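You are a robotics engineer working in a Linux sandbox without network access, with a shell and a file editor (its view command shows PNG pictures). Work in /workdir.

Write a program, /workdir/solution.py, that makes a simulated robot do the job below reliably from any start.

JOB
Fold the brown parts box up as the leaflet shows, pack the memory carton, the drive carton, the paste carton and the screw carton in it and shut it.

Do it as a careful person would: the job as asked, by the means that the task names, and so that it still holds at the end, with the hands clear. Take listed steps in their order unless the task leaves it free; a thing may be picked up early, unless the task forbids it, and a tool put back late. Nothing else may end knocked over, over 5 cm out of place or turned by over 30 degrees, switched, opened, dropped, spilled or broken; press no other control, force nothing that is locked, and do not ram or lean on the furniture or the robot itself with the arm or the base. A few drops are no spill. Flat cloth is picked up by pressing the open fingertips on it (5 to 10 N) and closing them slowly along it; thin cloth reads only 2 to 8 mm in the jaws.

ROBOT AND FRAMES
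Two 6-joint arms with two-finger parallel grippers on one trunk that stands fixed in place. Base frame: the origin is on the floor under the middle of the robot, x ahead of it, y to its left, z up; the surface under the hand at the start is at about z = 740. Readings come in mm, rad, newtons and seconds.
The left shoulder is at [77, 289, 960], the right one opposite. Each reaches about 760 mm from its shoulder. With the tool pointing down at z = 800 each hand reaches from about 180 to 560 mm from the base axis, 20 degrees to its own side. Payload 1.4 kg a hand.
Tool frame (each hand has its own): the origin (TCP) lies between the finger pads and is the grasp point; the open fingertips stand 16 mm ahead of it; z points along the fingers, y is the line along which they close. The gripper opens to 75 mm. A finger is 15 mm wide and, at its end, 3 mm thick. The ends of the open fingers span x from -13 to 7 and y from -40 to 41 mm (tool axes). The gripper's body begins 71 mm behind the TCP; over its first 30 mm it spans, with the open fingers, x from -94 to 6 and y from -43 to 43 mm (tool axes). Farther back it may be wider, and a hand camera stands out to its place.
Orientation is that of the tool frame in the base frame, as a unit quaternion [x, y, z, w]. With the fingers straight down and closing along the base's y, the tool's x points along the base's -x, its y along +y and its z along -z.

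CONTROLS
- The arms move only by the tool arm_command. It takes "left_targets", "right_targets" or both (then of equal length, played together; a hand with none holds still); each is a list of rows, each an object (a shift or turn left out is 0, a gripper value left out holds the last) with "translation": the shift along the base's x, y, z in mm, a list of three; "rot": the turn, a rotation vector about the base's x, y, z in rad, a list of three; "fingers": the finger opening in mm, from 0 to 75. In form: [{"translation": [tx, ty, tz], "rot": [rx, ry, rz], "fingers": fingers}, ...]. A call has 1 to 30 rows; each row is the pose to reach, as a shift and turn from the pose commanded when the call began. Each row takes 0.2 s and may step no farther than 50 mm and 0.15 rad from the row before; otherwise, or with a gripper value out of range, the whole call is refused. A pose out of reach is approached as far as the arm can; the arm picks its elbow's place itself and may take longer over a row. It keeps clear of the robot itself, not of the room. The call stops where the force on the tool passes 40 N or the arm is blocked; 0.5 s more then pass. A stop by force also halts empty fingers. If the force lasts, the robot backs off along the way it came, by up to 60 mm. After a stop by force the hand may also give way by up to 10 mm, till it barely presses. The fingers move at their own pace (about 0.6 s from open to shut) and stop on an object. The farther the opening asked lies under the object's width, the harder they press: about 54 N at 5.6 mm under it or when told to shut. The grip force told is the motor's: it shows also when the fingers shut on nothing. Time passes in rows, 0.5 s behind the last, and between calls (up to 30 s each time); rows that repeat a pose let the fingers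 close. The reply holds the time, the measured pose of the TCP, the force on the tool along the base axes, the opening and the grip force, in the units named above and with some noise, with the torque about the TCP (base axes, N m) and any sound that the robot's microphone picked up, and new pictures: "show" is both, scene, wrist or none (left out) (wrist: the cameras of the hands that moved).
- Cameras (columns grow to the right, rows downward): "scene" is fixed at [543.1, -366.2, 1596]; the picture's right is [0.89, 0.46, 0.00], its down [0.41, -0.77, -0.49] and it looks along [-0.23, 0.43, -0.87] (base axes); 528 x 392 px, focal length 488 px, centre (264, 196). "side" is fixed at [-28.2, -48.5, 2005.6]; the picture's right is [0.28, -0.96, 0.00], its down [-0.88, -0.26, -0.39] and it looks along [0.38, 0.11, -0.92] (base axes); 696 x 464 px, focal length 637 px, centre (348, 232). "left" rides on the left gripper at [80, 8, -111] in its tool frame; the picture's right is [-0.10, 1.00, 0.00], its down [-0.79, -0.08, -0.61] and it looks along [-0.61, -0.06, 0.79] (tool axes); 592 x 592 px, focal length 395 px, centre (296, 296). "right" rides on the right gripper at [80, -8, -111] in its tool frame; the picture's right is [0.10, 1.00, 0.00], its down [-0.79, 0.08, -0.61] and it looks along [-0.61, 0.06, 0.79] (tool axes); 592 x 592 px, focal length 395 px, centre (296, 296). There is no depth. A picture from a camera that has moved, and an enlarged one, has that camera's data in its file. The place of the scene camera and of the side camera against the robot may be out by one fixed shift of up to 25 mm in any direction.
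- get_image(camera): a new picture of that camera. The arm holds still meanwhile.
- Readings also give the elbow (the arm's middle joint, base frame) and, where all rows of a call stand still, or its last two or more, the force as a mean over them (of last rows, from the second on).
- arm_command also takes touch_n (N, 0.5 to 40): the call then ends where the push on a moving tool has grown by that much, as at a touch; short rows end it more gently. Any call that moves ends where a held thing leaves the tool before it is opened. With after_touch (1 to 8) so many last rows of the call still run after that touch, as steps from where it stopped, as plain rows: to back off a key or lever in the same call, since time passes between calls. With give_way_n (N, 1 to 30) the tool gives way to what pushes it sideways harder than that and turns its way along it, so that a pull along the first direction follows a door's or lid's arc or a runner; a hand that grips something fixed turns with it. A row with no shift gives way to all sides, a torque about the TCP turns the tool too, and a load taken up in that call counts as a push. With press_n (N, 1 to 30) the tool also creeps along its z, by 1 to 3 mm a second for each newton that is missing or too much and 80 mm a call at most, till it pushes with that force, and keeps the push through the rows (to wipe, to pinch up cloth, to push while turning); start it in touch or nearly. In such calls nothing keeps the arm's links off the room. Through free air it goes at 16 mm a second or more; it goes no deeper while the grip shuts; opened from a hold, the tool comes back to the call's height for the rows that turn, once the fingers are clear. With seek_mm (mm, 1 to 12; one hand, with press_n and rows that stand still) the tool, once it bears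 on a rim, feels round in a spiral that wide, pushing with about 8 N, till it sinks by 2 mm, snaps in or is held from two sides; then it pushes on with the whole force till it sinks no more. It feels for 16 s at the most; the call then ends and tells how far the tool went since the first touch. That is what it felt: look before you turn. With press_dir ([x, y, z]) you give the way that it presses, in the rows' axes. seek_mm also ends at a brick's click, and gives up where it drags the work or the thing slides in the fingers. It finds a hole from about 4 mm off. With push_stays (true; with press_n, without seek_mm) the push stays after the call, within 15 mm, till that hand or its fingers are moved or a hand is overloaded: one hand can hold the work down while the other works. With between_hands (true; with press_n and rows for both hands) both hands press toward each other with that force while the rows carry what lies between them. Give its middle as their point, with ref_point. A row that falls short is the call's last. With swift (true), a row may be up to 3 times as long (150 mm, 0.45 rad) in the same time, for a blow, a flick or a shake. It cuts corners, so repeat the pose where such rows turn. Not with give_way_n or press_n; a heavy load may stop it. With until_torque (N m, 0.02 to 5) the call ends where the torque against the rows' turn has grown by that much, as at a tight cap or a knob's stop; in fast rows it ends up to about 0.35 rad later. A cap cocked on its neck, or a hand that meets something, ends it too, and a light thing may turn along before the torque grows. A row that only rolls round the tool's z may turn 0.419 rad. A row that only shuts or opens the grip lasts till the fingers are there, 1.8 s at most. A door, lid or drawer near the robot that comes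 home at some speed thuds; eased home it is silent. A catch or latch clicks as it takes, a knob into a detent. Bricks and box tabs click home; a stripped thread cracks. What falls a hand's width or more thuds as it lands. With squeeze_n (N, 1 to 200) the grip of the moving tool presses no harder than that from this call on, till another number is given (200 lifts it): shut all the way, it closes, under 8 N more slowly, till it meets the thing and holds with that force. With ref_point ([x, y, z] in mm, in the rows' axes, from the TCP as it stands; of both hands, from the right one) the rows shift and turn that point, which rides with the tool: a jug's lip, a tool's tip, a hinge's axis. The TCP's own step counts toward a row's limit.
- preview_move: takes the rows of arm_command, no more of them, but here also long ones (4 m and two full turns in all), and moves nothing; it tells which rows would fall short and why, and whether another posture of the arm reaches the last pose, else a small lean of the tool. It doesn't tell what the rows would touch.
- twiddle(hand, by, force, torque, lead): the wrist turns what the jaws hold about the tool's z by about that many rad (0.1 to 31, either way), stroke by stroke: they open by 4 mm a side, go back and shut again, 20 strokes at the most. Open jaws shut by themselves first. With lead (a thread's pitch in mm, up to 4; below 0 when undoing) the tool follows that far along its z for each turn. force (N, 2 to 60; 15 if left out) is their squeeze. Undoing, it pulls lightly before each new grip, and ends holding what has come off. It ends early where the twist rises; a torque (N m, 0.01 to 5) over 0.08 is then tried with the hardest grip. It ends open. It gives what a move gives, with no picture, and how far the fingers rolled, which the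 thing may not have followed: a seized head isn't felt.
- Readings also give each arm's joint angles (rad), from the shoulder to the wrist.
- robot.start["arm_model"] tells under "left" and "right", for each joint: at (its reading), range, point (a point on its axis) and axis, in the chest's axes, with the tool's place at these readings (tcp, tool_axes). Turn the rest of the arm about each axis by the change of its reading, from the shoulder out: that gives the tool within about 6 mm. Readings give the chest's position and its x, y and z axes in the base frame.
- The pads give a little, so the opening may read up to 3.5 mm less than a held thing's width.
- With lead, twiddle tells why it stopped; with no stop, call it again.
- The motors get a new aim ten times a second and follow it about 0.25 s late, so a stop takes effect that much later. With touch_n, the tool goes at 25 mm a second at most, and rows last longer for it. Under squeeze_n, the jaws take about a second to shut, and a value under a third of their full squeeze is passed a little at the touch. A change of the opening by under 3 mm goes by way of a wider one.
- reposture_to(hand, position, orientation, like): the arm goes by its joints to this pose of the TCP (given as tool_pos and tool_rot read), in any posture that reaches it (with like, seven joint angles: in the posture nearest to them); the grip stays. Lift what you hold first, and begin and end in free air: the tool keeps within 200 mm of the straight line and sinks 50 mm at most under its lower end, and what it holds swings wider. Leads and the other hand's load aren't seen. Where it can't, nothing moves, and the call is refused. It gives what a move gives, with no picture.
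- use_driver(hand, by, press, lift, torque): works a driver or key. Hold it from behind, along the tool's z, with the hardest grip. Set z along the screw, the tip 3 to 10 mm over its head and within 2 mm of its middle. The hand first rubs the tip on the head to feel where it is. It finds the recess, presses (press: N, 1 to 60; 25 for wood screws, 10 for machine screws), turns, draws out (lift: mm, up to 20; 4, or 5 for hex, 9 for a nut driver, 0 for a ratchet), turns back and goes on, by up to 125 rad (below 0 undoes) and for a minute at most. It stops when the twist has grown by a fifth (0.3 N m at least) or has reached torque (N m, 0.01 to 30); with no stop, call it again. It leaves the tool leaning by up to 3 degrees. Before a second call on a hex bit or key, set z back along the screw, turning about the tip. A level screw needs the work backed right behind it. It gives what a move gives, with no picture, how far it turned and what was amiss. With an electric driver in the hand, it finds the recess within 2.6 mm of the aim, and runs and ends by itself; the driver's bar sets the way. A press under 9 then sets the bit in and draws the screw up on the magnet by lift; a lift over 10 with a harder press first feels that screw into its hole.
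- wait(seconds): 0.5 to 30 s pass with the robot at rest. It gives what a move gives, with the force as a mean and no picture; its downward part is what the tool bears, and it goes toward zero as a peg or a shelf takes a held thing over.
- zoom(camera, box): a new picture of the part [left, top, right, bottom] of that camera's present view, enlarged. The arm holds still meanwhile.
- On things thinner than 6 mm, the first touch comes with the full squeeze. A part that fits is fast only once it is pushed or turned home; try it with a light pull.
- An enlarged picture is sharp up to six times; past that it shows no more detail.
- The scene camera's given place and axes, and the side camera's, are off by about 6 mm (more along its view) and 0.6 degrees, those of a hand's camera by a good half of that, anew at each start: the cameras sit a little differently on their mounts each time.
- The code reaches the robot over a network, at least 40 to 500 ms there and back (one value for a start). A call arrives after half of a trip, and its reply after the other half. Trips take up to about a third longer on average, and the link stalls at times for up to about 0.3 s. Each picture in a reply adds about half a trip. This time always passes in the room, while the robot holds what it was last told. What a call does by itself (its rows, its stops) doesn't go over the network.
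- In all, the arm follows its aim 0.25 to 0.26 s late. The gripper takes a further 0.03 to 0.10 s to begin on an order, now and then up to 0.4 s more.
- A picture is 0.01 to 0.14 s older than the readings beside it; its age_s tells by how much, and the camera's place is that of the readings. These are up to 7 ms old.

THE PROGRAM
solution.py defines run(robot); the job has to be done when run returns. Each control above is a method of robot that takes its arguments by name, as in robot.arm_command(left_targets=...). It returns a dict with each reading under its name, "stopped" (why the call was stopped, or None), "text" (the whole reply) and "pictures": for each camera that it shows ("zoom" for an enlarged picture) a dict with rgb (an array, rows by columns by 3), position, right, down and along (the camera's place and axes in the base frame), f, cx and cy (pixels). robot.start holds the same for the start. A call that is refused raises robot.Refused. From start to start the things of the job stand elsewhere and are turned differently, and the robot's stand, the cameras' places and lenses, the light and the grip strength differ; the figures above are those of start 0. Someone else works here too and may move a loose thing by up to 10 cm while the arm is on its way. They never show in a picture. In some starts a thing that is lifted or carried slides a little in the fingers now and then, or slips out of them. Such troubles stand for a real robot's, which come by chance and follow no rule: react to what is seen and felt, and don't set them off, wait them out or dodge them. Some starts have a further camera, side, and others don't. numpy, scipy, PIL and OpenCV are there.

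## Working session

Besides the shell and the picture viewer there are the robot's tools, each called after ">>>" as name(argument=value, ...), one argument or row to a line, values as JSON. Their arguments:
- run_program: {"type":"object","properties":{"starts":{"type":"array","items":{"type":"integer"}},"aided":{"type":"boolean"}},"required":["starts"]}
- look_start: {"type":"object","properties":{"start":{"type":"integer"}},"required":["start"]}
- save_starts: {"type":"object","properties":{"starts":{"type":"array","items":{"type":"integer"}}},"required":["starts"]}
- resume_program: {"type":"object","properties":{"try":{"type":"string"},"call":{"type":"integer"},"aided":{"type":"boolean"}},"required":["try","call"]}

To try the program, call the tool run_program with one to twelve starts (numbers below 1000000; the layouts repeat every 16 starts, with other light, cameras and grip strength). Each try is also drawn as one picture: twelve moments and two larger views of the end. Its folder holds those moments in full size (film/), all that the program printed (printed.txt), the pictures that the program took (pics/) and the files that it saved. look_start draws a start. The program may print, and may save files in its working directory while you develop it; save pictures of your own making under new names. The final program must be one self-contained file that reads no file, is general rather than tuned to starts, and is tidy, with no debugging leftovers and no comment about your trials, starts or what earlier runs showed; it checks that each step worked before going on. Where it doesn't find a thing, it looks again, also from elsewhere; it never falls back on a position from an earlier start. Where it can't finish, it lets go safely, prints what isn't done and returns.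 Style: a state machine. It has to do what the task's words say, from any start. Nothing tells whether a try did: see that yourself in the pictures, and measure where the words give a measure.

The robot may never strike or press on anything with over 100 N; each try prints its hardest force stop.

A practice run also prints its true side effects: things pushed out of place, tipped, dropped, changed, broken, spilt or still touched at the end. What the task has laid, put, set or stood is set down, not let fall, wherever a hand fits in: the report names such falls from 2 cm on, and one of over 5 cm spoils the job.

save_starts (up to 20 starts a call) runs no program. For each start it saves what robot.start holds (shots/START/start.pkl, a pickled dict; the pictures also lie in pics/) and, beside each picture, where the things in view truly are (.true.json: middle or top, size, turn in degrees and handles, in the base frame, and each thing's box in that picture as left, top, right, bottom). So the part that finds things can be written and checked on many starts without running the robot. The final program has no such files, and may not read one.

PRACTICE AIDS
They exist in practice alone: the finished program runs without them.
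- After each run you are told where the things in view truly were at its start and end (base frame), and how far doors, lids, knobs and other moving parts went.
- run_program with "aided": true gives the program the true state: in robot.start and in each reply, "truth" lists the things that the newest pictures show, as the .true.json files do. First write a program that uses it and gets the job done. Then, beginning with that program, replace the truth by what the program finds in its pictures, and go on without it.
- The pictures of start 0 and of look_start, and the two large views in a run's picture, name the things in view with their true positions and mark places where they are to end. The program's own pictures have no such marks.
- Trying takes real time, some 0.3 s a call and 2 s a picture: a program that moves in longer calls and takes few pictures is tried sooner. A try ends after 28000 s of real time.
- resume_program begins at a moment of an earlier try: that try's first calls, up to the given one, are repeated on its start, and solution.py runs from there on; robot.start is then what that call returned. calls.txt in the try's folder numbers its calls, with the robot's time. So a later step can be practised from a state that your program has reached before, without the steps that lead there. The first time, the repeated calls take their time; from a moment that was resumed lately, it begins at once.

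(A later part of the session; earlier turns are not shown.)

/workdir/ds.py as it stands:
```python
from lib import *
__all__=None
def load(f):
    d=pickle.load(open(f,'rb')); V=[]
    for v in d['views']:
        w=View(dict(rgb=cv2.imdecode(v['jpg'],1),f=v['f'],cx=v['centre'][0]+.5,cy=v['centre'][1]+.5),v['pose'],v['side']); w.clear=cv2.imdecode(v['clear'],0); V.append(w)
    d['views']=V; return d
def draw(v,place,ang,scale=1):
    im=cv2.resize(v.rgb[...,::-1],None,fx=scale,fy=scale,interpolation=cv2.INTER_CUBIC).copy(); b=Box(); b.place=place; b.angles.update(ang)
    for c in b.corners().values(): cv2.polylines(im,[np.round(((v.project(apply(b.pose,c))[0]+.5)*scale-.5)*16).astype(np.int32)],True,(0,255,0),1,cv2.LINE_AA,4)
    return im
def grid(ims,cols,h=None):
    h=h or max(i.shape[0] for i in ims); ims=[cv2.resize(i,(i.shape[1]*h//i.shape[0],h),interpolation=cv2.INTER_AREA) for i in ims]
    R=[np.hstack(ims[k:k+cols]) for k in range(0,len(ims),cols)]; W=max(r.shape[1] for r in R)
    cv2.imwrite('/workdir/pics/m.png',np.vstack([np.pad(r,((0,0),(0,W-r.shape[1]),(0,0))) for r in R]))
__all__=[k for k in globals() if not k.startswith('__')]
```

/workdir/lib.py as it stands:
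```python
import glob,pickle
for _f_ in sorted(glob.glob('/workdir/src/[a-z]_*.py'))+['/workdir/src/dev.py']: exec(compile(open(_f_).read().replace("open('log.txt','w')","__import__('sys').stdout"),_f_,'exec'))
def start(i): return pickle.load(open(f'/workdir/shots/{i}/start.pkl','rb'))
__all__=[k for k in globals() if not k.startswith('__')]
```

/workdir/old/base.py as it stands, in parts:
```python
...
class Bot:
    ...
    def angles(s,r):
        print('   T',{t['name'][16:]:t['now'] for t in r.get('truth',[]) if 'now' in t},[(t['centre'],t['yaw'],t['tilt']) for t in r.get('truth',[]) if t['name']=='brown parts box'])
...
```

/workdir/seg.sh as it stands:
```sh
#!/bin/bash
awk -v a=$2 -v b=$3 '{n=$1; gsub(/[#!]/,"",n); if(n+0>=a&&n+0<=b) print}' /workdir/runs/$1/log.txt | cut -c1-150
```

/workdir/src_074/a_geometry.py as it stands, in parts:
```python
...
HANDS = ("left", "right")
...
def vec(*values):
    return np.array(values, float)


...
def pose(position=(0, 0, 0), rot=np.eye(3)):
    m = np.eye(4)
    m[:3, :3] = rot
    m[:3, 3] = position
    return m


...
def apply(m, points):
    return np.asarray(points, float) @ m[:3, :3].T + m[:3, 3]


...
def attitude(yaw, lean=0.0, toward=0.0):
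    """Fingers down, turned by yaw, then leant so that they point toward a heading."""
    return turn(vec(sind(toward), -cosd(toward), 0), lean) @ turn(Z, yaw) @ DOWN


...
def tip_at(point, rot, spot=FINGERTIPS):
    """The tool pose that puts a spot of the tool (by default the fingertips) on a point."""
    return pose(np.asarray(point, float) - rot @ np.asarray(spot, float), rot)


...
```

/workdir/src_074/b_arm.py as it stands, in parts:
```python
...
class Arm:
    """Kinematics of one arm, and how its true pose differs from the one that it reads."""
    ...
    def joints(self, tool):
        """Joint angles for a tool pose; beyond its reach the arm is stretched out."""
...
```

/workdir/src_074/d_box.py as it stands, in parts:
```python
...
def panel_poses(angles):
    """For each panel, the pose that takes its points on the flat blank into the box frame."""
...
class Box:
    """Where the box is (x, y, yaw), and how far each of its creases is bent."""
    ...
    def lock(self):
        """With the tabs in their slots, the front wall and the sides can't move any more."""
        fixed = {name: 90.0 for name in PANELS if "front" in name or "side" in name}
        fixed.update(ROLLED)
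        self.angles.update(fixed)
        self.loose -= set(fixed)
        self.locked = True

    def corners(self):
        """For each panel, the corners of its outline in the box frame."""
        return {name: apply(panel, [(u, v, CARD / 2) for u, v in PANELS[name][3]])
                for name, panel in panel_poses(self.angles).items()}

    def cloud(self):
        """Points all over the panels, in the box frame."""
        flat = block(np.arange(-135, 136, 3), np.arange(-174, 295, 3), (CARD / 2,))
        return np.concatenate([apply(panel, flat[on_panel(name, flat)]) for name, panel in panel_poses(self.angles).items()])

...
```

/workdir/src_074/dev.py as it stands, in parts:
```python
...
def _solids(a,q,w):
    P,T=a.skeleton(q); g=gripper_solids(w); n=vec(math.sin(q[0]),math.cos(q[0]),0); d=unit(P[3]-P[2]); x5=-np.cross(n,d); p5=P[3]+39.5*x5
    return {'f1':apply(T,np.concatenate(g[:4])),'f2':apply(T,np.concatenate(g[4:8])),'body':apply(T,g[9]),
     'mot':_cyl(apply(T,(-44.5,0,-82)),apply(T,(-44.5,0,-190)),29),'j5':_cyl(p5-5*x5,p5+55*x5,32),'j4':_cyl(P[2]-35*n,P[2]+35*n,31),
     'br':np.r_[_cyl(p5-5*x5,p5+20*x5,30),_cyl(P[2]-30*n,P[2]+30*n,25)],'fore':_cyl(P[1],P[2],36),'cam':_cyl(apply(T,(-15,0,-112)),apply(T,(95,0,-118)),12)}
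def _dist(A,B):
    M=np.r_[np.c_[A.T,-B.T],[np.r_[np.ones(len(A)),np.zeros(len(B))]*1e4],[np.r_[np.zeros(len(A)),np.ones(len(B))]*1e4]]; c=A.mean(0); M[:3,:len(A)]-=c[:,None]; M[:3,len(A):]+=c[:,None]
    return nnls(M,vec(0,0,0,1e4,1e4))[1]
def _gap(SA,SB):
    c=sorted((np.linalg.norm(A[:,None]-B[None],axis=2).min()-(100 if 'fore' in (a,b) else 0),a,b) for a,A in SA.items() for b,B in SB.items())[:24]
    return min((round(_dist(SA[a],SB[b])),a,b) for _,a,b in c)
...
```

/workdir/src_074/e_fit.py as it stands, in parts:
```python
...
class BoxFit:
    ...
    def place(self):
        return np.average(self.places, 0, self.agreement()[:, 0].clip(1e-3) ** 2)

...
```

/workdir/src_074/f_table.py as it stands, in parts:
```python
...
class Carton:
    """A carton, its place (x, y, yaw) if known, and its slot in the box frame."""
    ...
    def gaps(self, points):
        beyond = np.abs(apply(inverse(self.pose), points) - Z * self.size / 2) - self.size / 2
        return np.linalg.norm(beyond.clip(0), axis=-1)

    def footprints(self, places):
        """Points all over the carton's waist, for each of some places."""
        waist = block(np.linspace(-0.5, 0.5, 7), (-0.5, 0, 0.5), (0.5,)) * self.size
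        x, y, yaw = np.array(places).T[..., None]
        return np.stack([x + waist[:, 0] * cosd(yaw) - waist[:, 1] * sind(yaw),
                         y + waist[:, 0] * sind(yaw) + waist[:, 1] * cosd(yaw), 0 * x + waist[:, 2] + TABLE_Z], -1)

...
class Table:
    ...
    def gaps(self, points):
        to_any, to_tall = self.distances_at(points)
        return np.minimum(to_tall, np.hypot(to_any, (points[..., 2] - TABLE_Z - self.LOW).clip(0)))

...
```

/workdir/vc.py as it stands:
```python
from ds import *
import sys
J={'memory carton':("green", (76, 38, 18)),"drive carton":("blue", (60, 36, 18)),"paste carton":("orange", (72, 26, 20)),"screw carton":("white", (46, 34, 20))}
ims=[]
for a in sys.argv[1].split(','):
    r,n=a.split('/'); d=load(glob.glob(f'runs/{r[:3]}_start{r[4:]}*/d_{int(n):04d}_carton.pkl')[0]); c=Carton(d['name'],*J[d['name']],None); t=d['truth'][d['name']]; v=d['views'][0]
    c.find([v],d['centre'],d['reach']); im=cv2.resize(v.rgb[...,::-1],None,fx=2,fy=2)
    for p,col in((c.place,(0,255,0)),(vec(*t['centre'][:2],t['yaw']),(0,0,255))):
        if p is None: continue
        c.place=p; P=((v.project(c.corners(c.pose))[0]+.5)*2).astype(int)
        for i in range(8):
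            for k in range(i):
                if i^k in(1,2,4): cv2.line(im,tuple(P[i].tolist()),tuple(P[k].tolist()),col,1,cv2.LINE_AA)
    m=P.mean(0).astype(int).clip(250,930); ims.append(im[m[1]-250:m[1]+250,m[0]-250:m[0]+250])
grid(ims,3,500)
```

View /workdir/runs/074_start70/film.png

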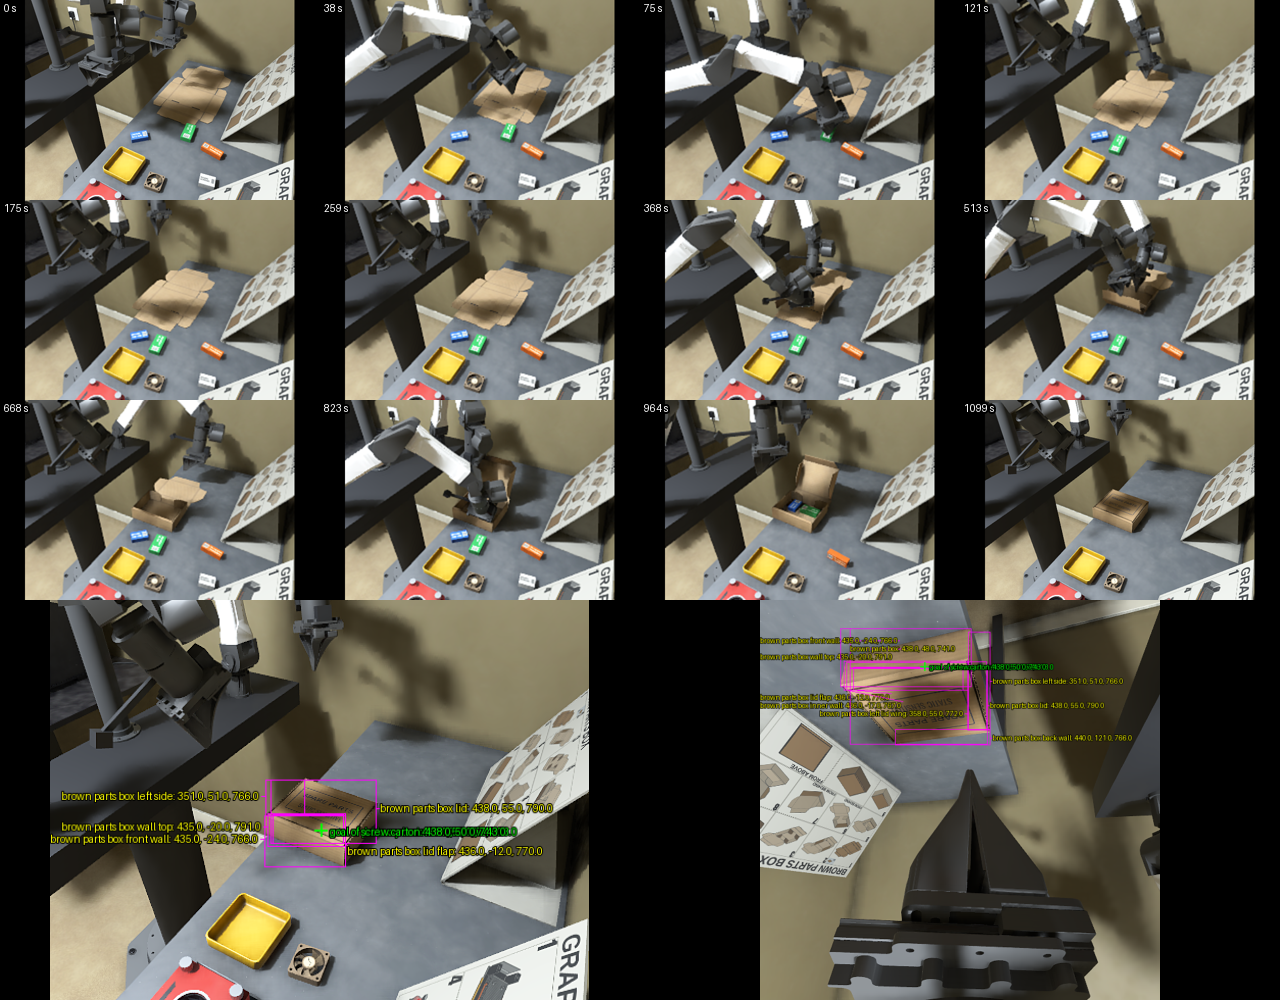

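```bash
cd /workdir && export OMP_NUM_THREADS=1; ./seg.sh 074_start64 425 439; ./seg.sh 074_start65 474 484; grep -c leant runs/07[0-4]*/log.txt | grep -v ":0"; python3 - <<'E'
from lib import *
from lib import _solids,_dist,_gap
A={h:Arm(h,start(4)) for h in HANDS}
for x in(395,436):
  for wall,lid in((82,36),(90,42),(90,48)):
    b=Box(); b.place=vec(x,52,-2); b.lock(); b.angles.update({'back wall':wall,'lid':lid,'lid flap':58,'left lid wing':96,'right lid wing':96})
    T=b.pose@tip_at((-22,-12,3),attitude(0,29,100)); S=_solids(A['right'],A['right'].joints(T),0)
    P=panel_poses(b.angles)['lid']; TL=b.pose@tip_at(apply(P,(0,241,-2)),attitude(-10,45,-85)); SL=_solids(A['left'],A['left'].joints(TL),0)
    print(x,wall,lid,sorted((round(_dist(apply(b.pose,c),s)),k,n) for k,s in S.items() for n,c in b.corners().items() if n!='floor')[:7],_gap(SL,S))
    print({k:round(_dist(apply(b.pose,b.corners()['lid flap']),s)) for k,s in S.items()})
E
```

```text
 #425 795s r tip(-23.1,-14.9,75.1) lag(-1,-3,-0) F(-6,-4,1) g0.0/42 dz0.0
 #426 T LS=89 RS=89 LF=90 RF=90 LB=91 RB=91 FW=90 WT=81 IW=98 BW=29 (398,59,741,-1,0)
 #427 797s r tip(-22.4,-11.7,10.1) lag(-0,0,1) F(-1,-1,3) g0.0/41 dz0.0
 #428 798s r tip(-20.9,-16.6,-1.7) lag(-1,23,23) F(2,1,18) g0.0/42 dz0.0
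 #429 801s l tip(0.9,258.3,62.7) lag(1,2,1) F(-0,-0,2) g0.0/41 dz-0.0
 #430 807s l tip(-2.2,-1.4,142.7) lag(-2,7,1) F(-2,10,7) g0.0/41 dz-0.0
   !#430 the right forearm leant on something, up to 11 N
 #432 817s l tip(-0.3,224.8,120.1) lag(-0,-0,0) F(3,0,-2) g0.0/42 dz-0.0
   !#432 the right forearm leant on something, up to 7 N
 #433 819s l tip(-90.1,197.4,237.1) lag(-1,-1,-0) F(2,-1,3) g0.0/42 dz-0.0
 #434 821s r tip(-22.0,-12.0,15.6) lag(0,0,-2) F(1,0,-2) g0.0/42 dz0.0
 #435 824s r tip(-75.3,-162.0,241.7) lag(0,2,-1) F(1,1,0) g0.0/42 dz0.0
#439 824s raise the back wall -> [397.2  48.9  -1.8] LS=90 RS=90 LF=90 RF=90 LB=91 RB=90 FW=90 WT=81 IW=98 BW=39 LID=22 FL=52 LW=96 RW=99 q0.49 t3 
 #474 889s r tip(-20.6,-12.8,77.4) lag(1,-1,2) F(-4,-2,-0) g0.0/45 dz0.0
 #475 T LS=89 RS=89 LF=90 RF=90 LB=90 RB=91 FW=90 WT=81 IW=98 BW=28 (393,49,741,-1,0)
 #476 891s r tip(-20.3,-11.2,8.8) lag(2,1,-0) F(0,-0,2) g0.0/46 dz0.0
 #477 892s r tip(-19.5,-15.3,-1.6) lag(0,23,23) F(-0,0,17) g0.0/47 dz0.0
 #478 895s l tip(1.3,256.7,62.7) lag(1,1,1) F(-0,-0,3) g0.0/46 dz-0.0
 #479 901s l tip(-3.2,-1.4,144.7) lag(-3,7,3) F(-3,13,9) g0.0/46 dz-0.0
 #481 911s l tip(0.6,224.5,118.6) lag(1,-0,-1) F(2,0,-3) g0.0/46 dz-0.0
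 #482 913s l tip(-86.7,196.7,236.5) lag(-0,-1,-1) F(4,0,2) g0.0/46 dz-0.0
 #483 915s r tip(-22.6,-13.0,15.8) lag(-1,-1,-2) F(2,-0,-3) g0.0/47 dz0.0
 #484 919s r tip(-72.4,-163.0,244.7) lag(-0,1,2) F(2,2,1) g0.0/46 dz0.0
runs/073_start51/log.txt:2
runs/074_start64/log.txt:2
runs/074_start66/log.txt:1
runs/074_start73/log.txt:2
runs/074_start78/log.txt:1
395 82 36 [(0, 'body', 'front wall'), (0, 'body', 'wall top'), (0, 'f1', 'inner wall'), (0, 'f1', 'wall top'), (2, 'body', 'inner wall'), (2, 'f1', 'right front ear'), (3, 'body', 'right front ear')] (67, 'f1', 'body')
{'f1': 101, 'f2': 87, 'body': 60, 'mot': 41, 'j5': 12, 'j4': 59, 'br': 16, 'fore': 80, 'cam': 58}
395 90 42 [(0, 'body', 'front wall'), (0, 'body', 'right lid wing'), (0, 'body', 'wall top'), (0, 'f1', 'inner wall'), (0, 'f1', 'wall top'), (0, 'j5', 'lid flap'), (0, 'mot', 'lid flap')] (35, 'f2', 'body')
{'f1': 71, 'f2': 63, 'body': 38, 'mot': 0, 'j5': 0, 'j4': 62, 'br': 2, 'fore': 79, 'cam': 15}
395 90 48 [(0, 'body', 'front wall'), (0, 'body', 'right lid wing'), (0, 'body', 'wall top'), (0, 'cam', 'lid flap'), (0, 'f1', 'inner wall'), (0, 'f1', 'wall top'), (0, 'mot', 'lid flap')] (23, 'f2', 'body')
{'f1': 59, 'f2': 54, 'body': 30, 'mot': 0, 'j5': 10, 'j4': 73, 'br': 12, 'fore': 87, 'cam': 0}
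436 82 36 [(0, 'body', 'front wall'), (0, 'body', 'wall top'), (0, 'f1', 'inner wall'), (0, 'f1', 'wall top'), (2, 'body', 'inner wall'), (2, 'f1', 'right front ear'), (3, 'body', 'right front ear')] (67, 'f1', 'body')
{'f1': 101, 'f2': 87, 'body': 60, 'mot': 41, 'j5': 15, 'j4': 57, 'br': 18, 'fore': 77, 'cam': 58}
436 90 42 [(0, 'body', 'front wall'), (0, 'body', 'right lid wing'), (0, 'body', 'wall top'), (0, 'f1', 'inner wall'), (0, 'f1', 'wall top'), (0, 'mot', 'lid flap'), (1, 'j5', 'lid flap')] (35, 'f2', 'body')
{'f1': 71, 'f2': 63, 'body': 38, 'mot': 0, 'j5': 1, 'j4': 62, 'br': 2, 'fore': 75, 'cam': 15}
436 90 48 [(0, 'body', 'front wall'), (0, 'body', 'right lid wing'), (0, 'body', 'wall top'), (0, 'cam', 'lid flap'), (0, 'f1', 'inner wall'), (0, 'f1', 'wall top'), (0, 'mot', 'lid flap')] (23, 'f2', 'body')
{'f1': 59, 'f2': 54, 'body': 30, 'mot': 0, 'j5': 10, 'j4': 73, 'br': 12, 'fore': 84, 'cam': 0}
```

```bash
cd /workdir && export OMP_NUM_THREADS=1; awk '/c#522/{f=1} f' runs/074_start73/log.txt | grep -v " T " | cut -c1-110 | awk '/^ c/ || /#54[5-9]|#5(79|8[0-4])/' | head -50; cat ttab.py; python3 vc.py 074_66/553,074_78/539,074_64/507,074_73/576,074_73/585,074_73/591
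```

```text
 c#522 transfer paste to (479,-250,180) y-0 l12
 c#524 paste (455,-126,90) 0.5  true (456,-119,750,-91,0)
 c felt -2.8
 c#536 paste (476,-250,2) 0.6  true (479,-244,750,0,0)
 c#540 drag drive to (563,-250,177) y-1 l12
 c#542 drive (439,-43,178) 0.3  true (440,-37,749,178,0)
 #545 943s r tip(28.8,-93.6,15.9) lag(-0,1,4) F(2,1,9) g0.0/41 dz0.0
 #546 944s r tip(29.5,-93.3,20.4) lag(-1,0,-2) F(-0,-0,-3) g0.0/40 dz-0.0
 c felt -2.7
 #547 945s r tip(29.4,-92.5,16.7) lag(1,0,3) F(0,1,4) g0.0/40 dz-0.0
 #548 950s r tip(162.4,-299.8,15.6) lag(0,1,2) F(-1,0,1) g0.0/40 dz-0.0
 #549 952s r tip(163.8,-299.5,69.8) lag(1,0,-1) F(0,0,-2) g0.0/40 dz-0.0
 c#551 drive (563,-246,3) 0.6  true (565,-239,749,-178,0)
 c#555 transfer drive to (360,81,88) y88 l20
 c#557 drive (560,-245,2) 0.6  true (565,-239,749,-178,0)
 c felt -3.6
 c#570 drive (361,83,88) 0.7  true (360,85,752,-92,0)
 c#574 drag paste to (539,-250,2) y-28 l12
 c#576 paste (475,-260,176) 0.7  true (479,-253,750,-5,0)
 #579 996s r tip(88.8,-312.3,17.3) lag(0,1,4) F(3,0,6) g0.0/41 dz0.0
 #580 996s r tip(88.5,-311.8,21.9) lag(-1,1,-2) F(1,0,-2) g0.0/41 dz0.0
 c felt -3.3
 #581 998s r tip(86.5,-313.7,17.6) lag(1,1,2) F(-5,0,4) g0.0/40 dz0.0
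 #582 1000s r tip(161.8,-298.8,17.7) lag(3,-0,2) F(-6,-1,0) g0.0/41 dz0.0
 #583 1002s r tip(161.7,-299.2,71.4) lag(0,-1,-1) F(-3,-1,-2) g0.0/41 dz0.0
 #584 1004s r tip(96.7,-304.5,218.7) lag(-1,0,-2) F(-2,0,-2) g0.0/41 dz-0.0
 c#585 paste (492,-258,178) 0.5  true (494,-252,750,-3,0)
 c#589 transfer paste to (503,-280,270) y90 l12
 c#591 paste (503,-257,177) 0.3  true (494,-252,750,-3,0)
 c felt -2.5
 c#603 paste (503,-288,90) 0.6  true (505,-282,750,90,0)
 c#607 transfer paste to (372,26,-2) y-2 l0
 c#609 paste (501,-290,92) 0.6  true (505,-282,750,90,0)
 c felt -3.5
 c#622 paste (374,28,178) 0.3  true (374,31,753,-2,0)
 c#626 transfer screw to (442,24,88) y88 l10
 c#628 screw (566,-127,117) 0.4  true (559,-128,750,118,0)
 c felt -3.5
 c#640 screw (445,22,87) 1.0  true (442,26,753,88,0)
from ds import *
import sys
ims=[]
for f in sorted(glob.glob(f'runs/{sys.argv[1]}*/d_00*_table.pkl')):
    d=load(f); V=d['views']; C=[Carton("memory carton","green",(76,38,18),0),Carton("drive carton","blue",(60,36,18),0),Carton("paste carton","orange",(72,26,20),0),Carton("screw carton","white",(46,34,20),0)]
    for c in C: c.find(V,vec(510,-80),310)
    b=Box(); b.place=d['place']; tb=Table()
    tb.chart(V,[c.corners() for c in C if c.place is not None]+[apply(b.pose,c) for c in b.corners().values()])
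    xs,ys=np.arange(160,880,4/3),np.arange(-420,300,4/3); im=np.zeros((len(ys),len(xs),3),np.uint8)
    for v in V[::-1]: a,s=v.from_above(v.rgb,xs,ys,740); im[s]=a[s][:,::-1]
    for k,col in ((0,(0,255,0)),(1,(0,0,255))): cv2.drawContours(im,cv2.findContours(cv2.resize((tb.distances[...,k]>0).astype(np.uint8),im.shape[1::-1]),1,1)[0],-1,col,1)
    ims.append(np.ascontiguousarray(im.transpose(1,0,2)[::-1,::-1]))
grid(ims,int(sys.argv[2]),int(sys.argv[3]))
```

View /workdir/pics/m.png

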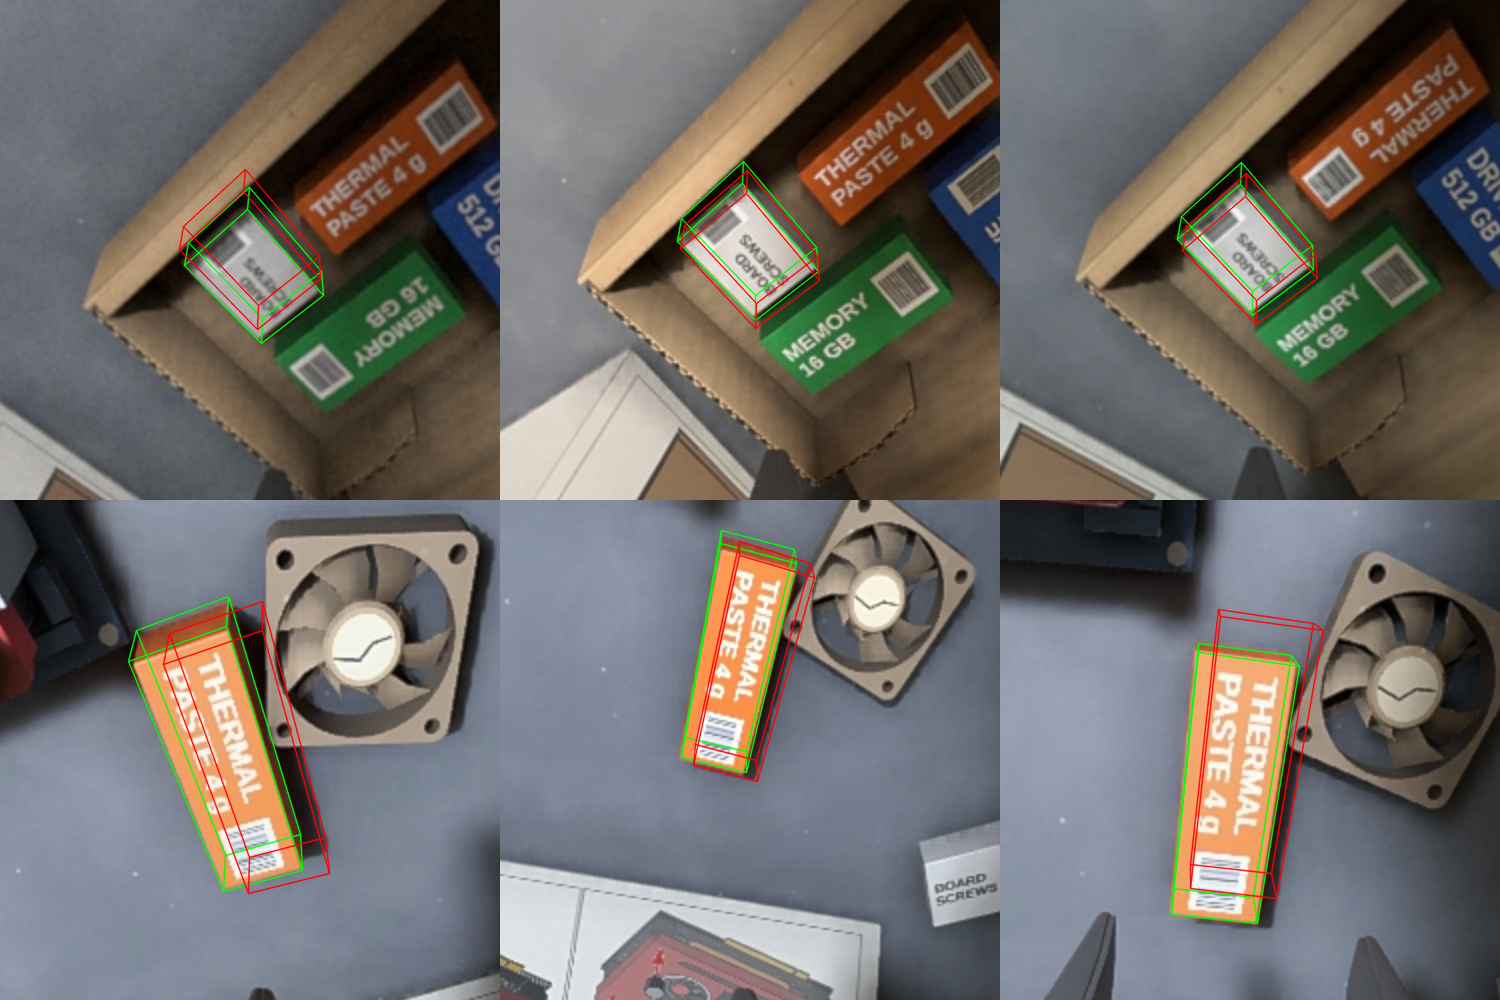

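```bash
cd /workdir && export OMP_NUM_THREADS=1; sed -i 's/c.corners()/c.corners(c.pose)/' ttab.py; python3 ttab.py '07[34]' 5 400; python3 - <<'E'
from lib import *
L=pickle.load(open('layouts.pkl','rb')); EDGE={5:300,7:300,15:300,3:350,6:350,11:350}
for i in range(16):
    T=L[i]; C=[]
    for k,t in T.items():
        if 'carton' in k: c=Carton(k,'',t['size'],0); c.place=vec(*t['centre'][:2],t['yaw']); C.append(c)
    b=T['brown parts box']; B=Box(); B.place=vec(*b['centre'][:2],b['yaw']); cl=apply(B.pose,B.cloud()); e=EDGE.get(i,250)
    print(i,e,T.get('yellow tray',{}).get('centre'),'box',B.place,'x-e',[int(c.place[0]-e) for c in C],'y',[int(c.place[1]) for c in C],'blank',[int(c.gaps(cl).min()) for c in C],'other',[int(min(o.gaps(c.footprints([c.place])).min() for o in C if o is not c)) for c in C],'r0',[int(np.hypot(*c.place[:2])) for c in C])
E
```

```text
0 250 [355.0, -330.0, 752.0] box [424. 154.   2.] x-e [180, 200, 294, 375] y [-137, -212, -87, -134] blank [89, 171, 49, 148] other [37, 37, 32, 32] r0 [451, 497, 550, 639]
1 250 [355.0, -280.0, 752.0] box [425. 198. -12.] x-e [380, 136, 130, 213] y [-162, -157, -68, -50] blank [199, 147, 72, 38] other [130, 45, 29, 29] r0 [650, 416, 386, 465]
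2 250 [355.0, -280.0, 752.0] box [378. 143.  19.] x-e [328, 138, 215, 283] y [-169, -111, -85, -63] blank [167, 39, 35, 44] other [67, 39, 24, 24] r0 [602, 403, 472, 536]
3 350 [455.0, -330.0, 752.0] box [459. 149.  -1.] x-e [212, 324, 247, 66] y [-151, -203, -272, -141] blank [91, 206, 238, 88] other [56, 33, 33, 97] r0 [581, 703, 656, 439]
4 250 [355.0, -280.0, 752.0] box [432. 163.   3.] x-e [64, 326, 247, 49] y [-54, -72, -112, -158] blank [25, 54, 71, 131] other [62, 31, 31, 62] r0 [318, 580, 509, 338]
5 300 None box [476. 196.   5.] x-e [358, 155, 92, 251] y [-131, -109, -31, -116] blank [143, 105, 39, 114] other [38, 28, 28, 38] r0 [670, 467, 393, 563]
6 350 [455.0, -230.0, 752.0] box [504. 215.  -1.] x-e [228, 79, 331, 352] y [-2, -104, -44, -162] blank [4, 112, 96, 215] other [44, 113, 44, 78] r0 [578, 441, 682, 720]
7 300 None box [470. 292.  -2.] x-e [110, 105, 287, 267] y [-62, 80, 46, -95] blank [139, 8, 61, 186] other [72, 72, 98, 98] r0 [414, 412, 588, 574]
8 250 None box [384. 212.   9.] x-e [65, 130, 289, 269] y [-81, -93, -138, -1] blank [74, 94, 162, 35] other [21, 20, 75, 75] r0 [325, 391, 556, 519]
9 250 None box [435. 215.   8.] x-e [58, 149, 240, 304] y [13, -25, -35, -127] blank [30, 28, 46, 154] other [37, 37, 38, 65] r0 [308, 399, 491, 568]
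10 250 None box [424. 255.  21.] x-e [55, 164, 328, 97] y [-34, -43, 6, 51] blank [99, 81, 85, 27] other [36, 50, 100, 36] r0 [306, 416, 578, 350]
11 350 None box [494. 171. -18.] x-e [194, 289, 88, 276] y [-105, -176, -109, -19] blank [53, 169, 77, 34] other [57, 62, 60, 57] r0 [554, 662, 451, 626]
12 250 [355.0, -230.0, 752.0] box [416. 199.   6.] x-e [52, 156, 63, 211] y [-5, -99, -112, -20] blank [30, 90, 103, 22] other [31, 37, 31, 37] r0 [302, 417, 332, 461]
13 250 [355.0, -280.0, 752.0] box [370. 192.   3.] x-e [64, 244, 71, 306] y [-177, -40, -100, -204] blank [153, 40, 101, 223] other [25, 112, 25, 114] r0 [360, 495, 336, 592]
14 250 [355.0, -280.0, 752.0] box [393. 107.  16.] x-e [115, 211, 403, 317] y [-139, -161, -88, -104] blank [18, 76, 113, 57] other [30, 30, 21, 21] r0 [390, 488, 658, 576]
15 300 [405.0, -280.0, 752.0] box [495. 183.   3.] x-e [69, 193, 185, 390] y [-131, -156, -64, -90] blank [110, 133, 34, 133] other [75, 24, 24, 146] r0 [391, 517, 489, 695]
```

View /workdir/pics/m.png

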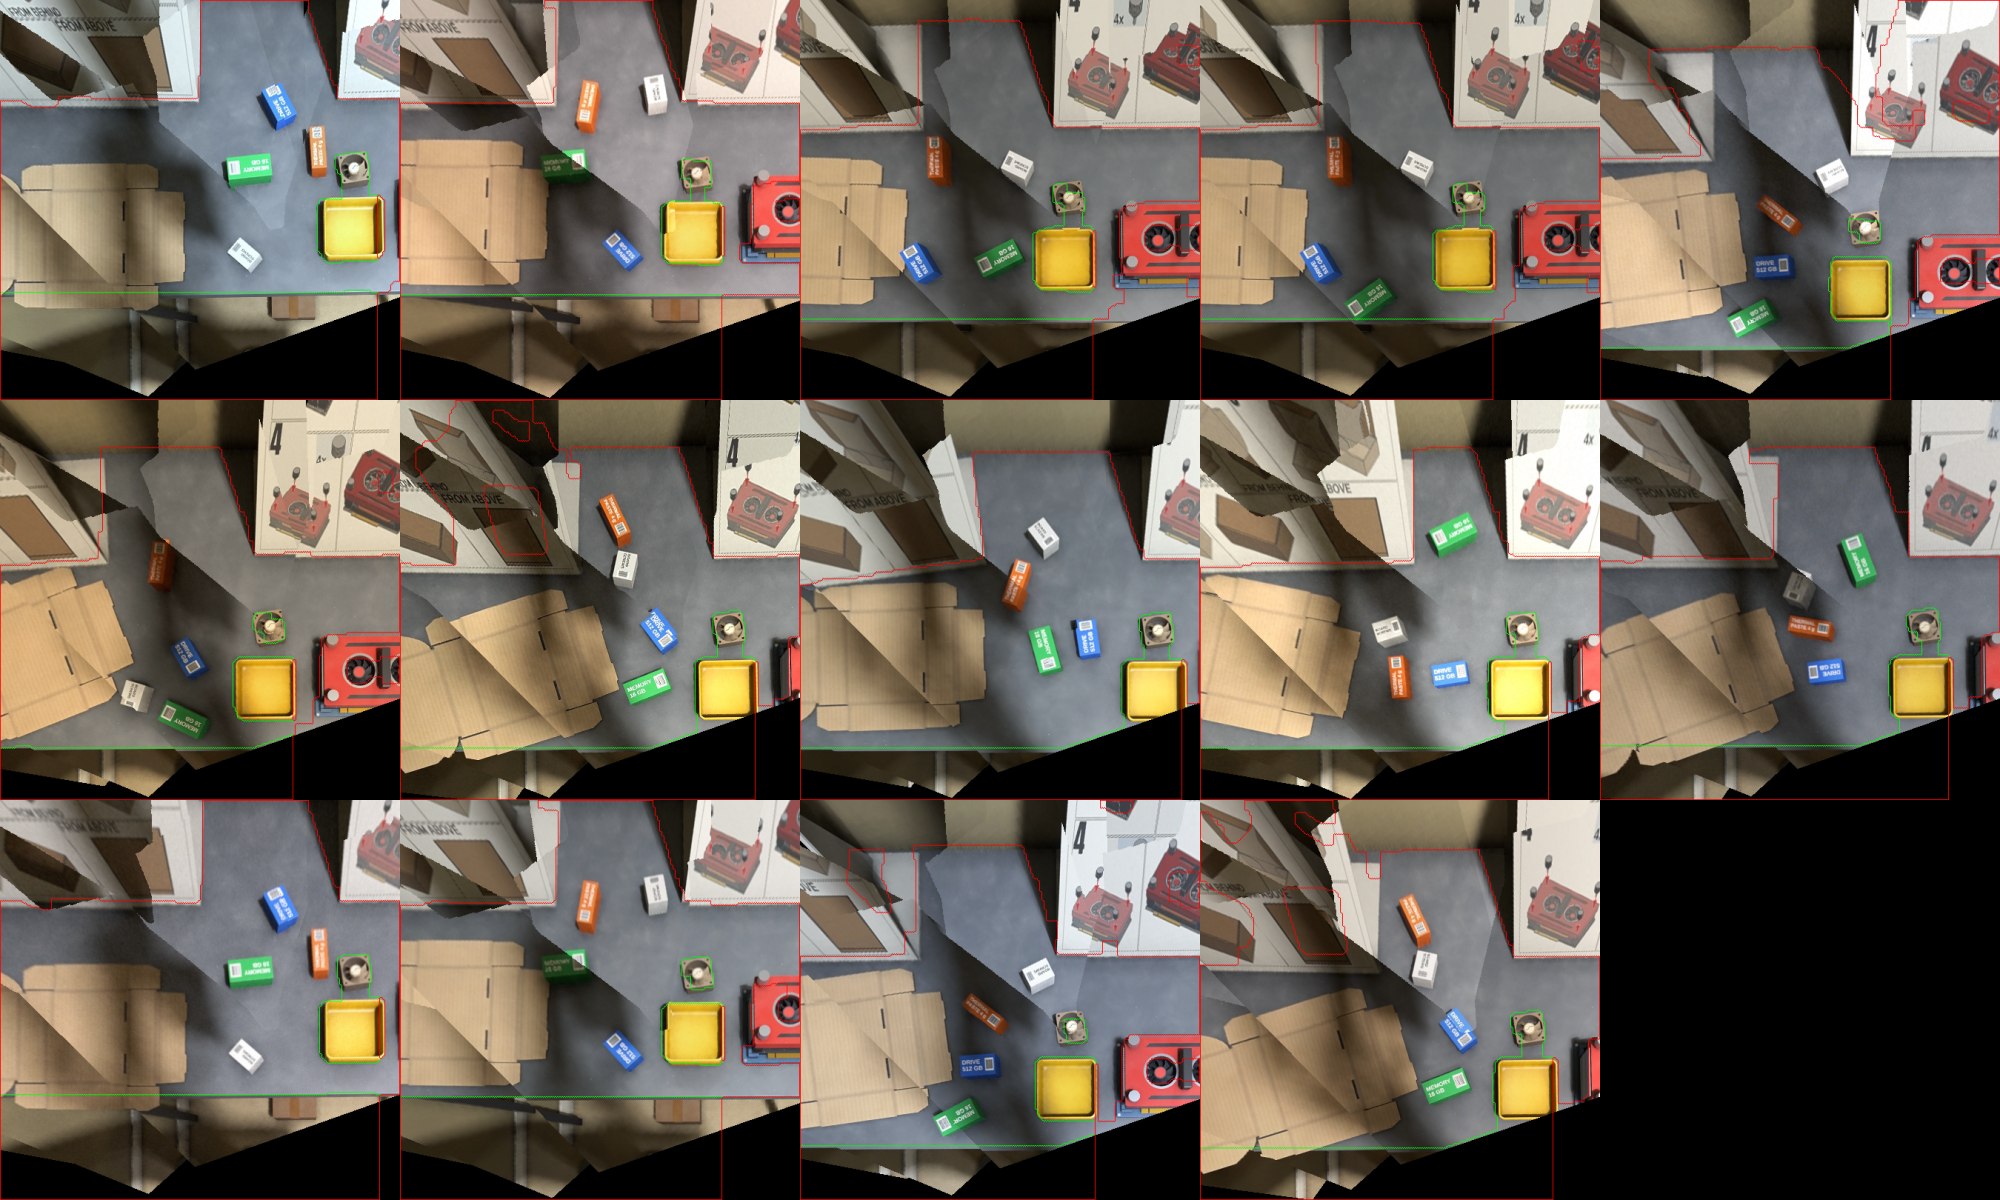

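```bash
cd /workdir && ls && wc -l src/*.py
```

```text
__pycache__
an.py
an2.py
an3.py
anp.py
build.sh
dry.py
dryp.py
ds.py
ed.py
errors.pkl
errs.py
exp
fits.pkl
go.sh
good_074.py
lay.py
layouts.pkl
lib.py
mont.py
old
pics
rect.py
runs
s2.py
s3.py
seg.sh
shots
show.sh
solution.py
src
src_073
src_074
srch.py
start0
sum.sh
tcar.py
tear.py
tfit.py
tfp.py
tsta.py
ttab.py
vc.py
vr.py
vw.py
   143 src/a_geometry.py
   260 src/b_arm.py
    84 src/c_view.py
   268 src/d_box.py
    74 src/dev.py
   175 src/e_fit.py
   160 src/f_table.py
   154 src/g_eyes.py
   379 src/h_fold.py
   237 src/i_pack.py
   126 src/j_job.py
  2060 total
```

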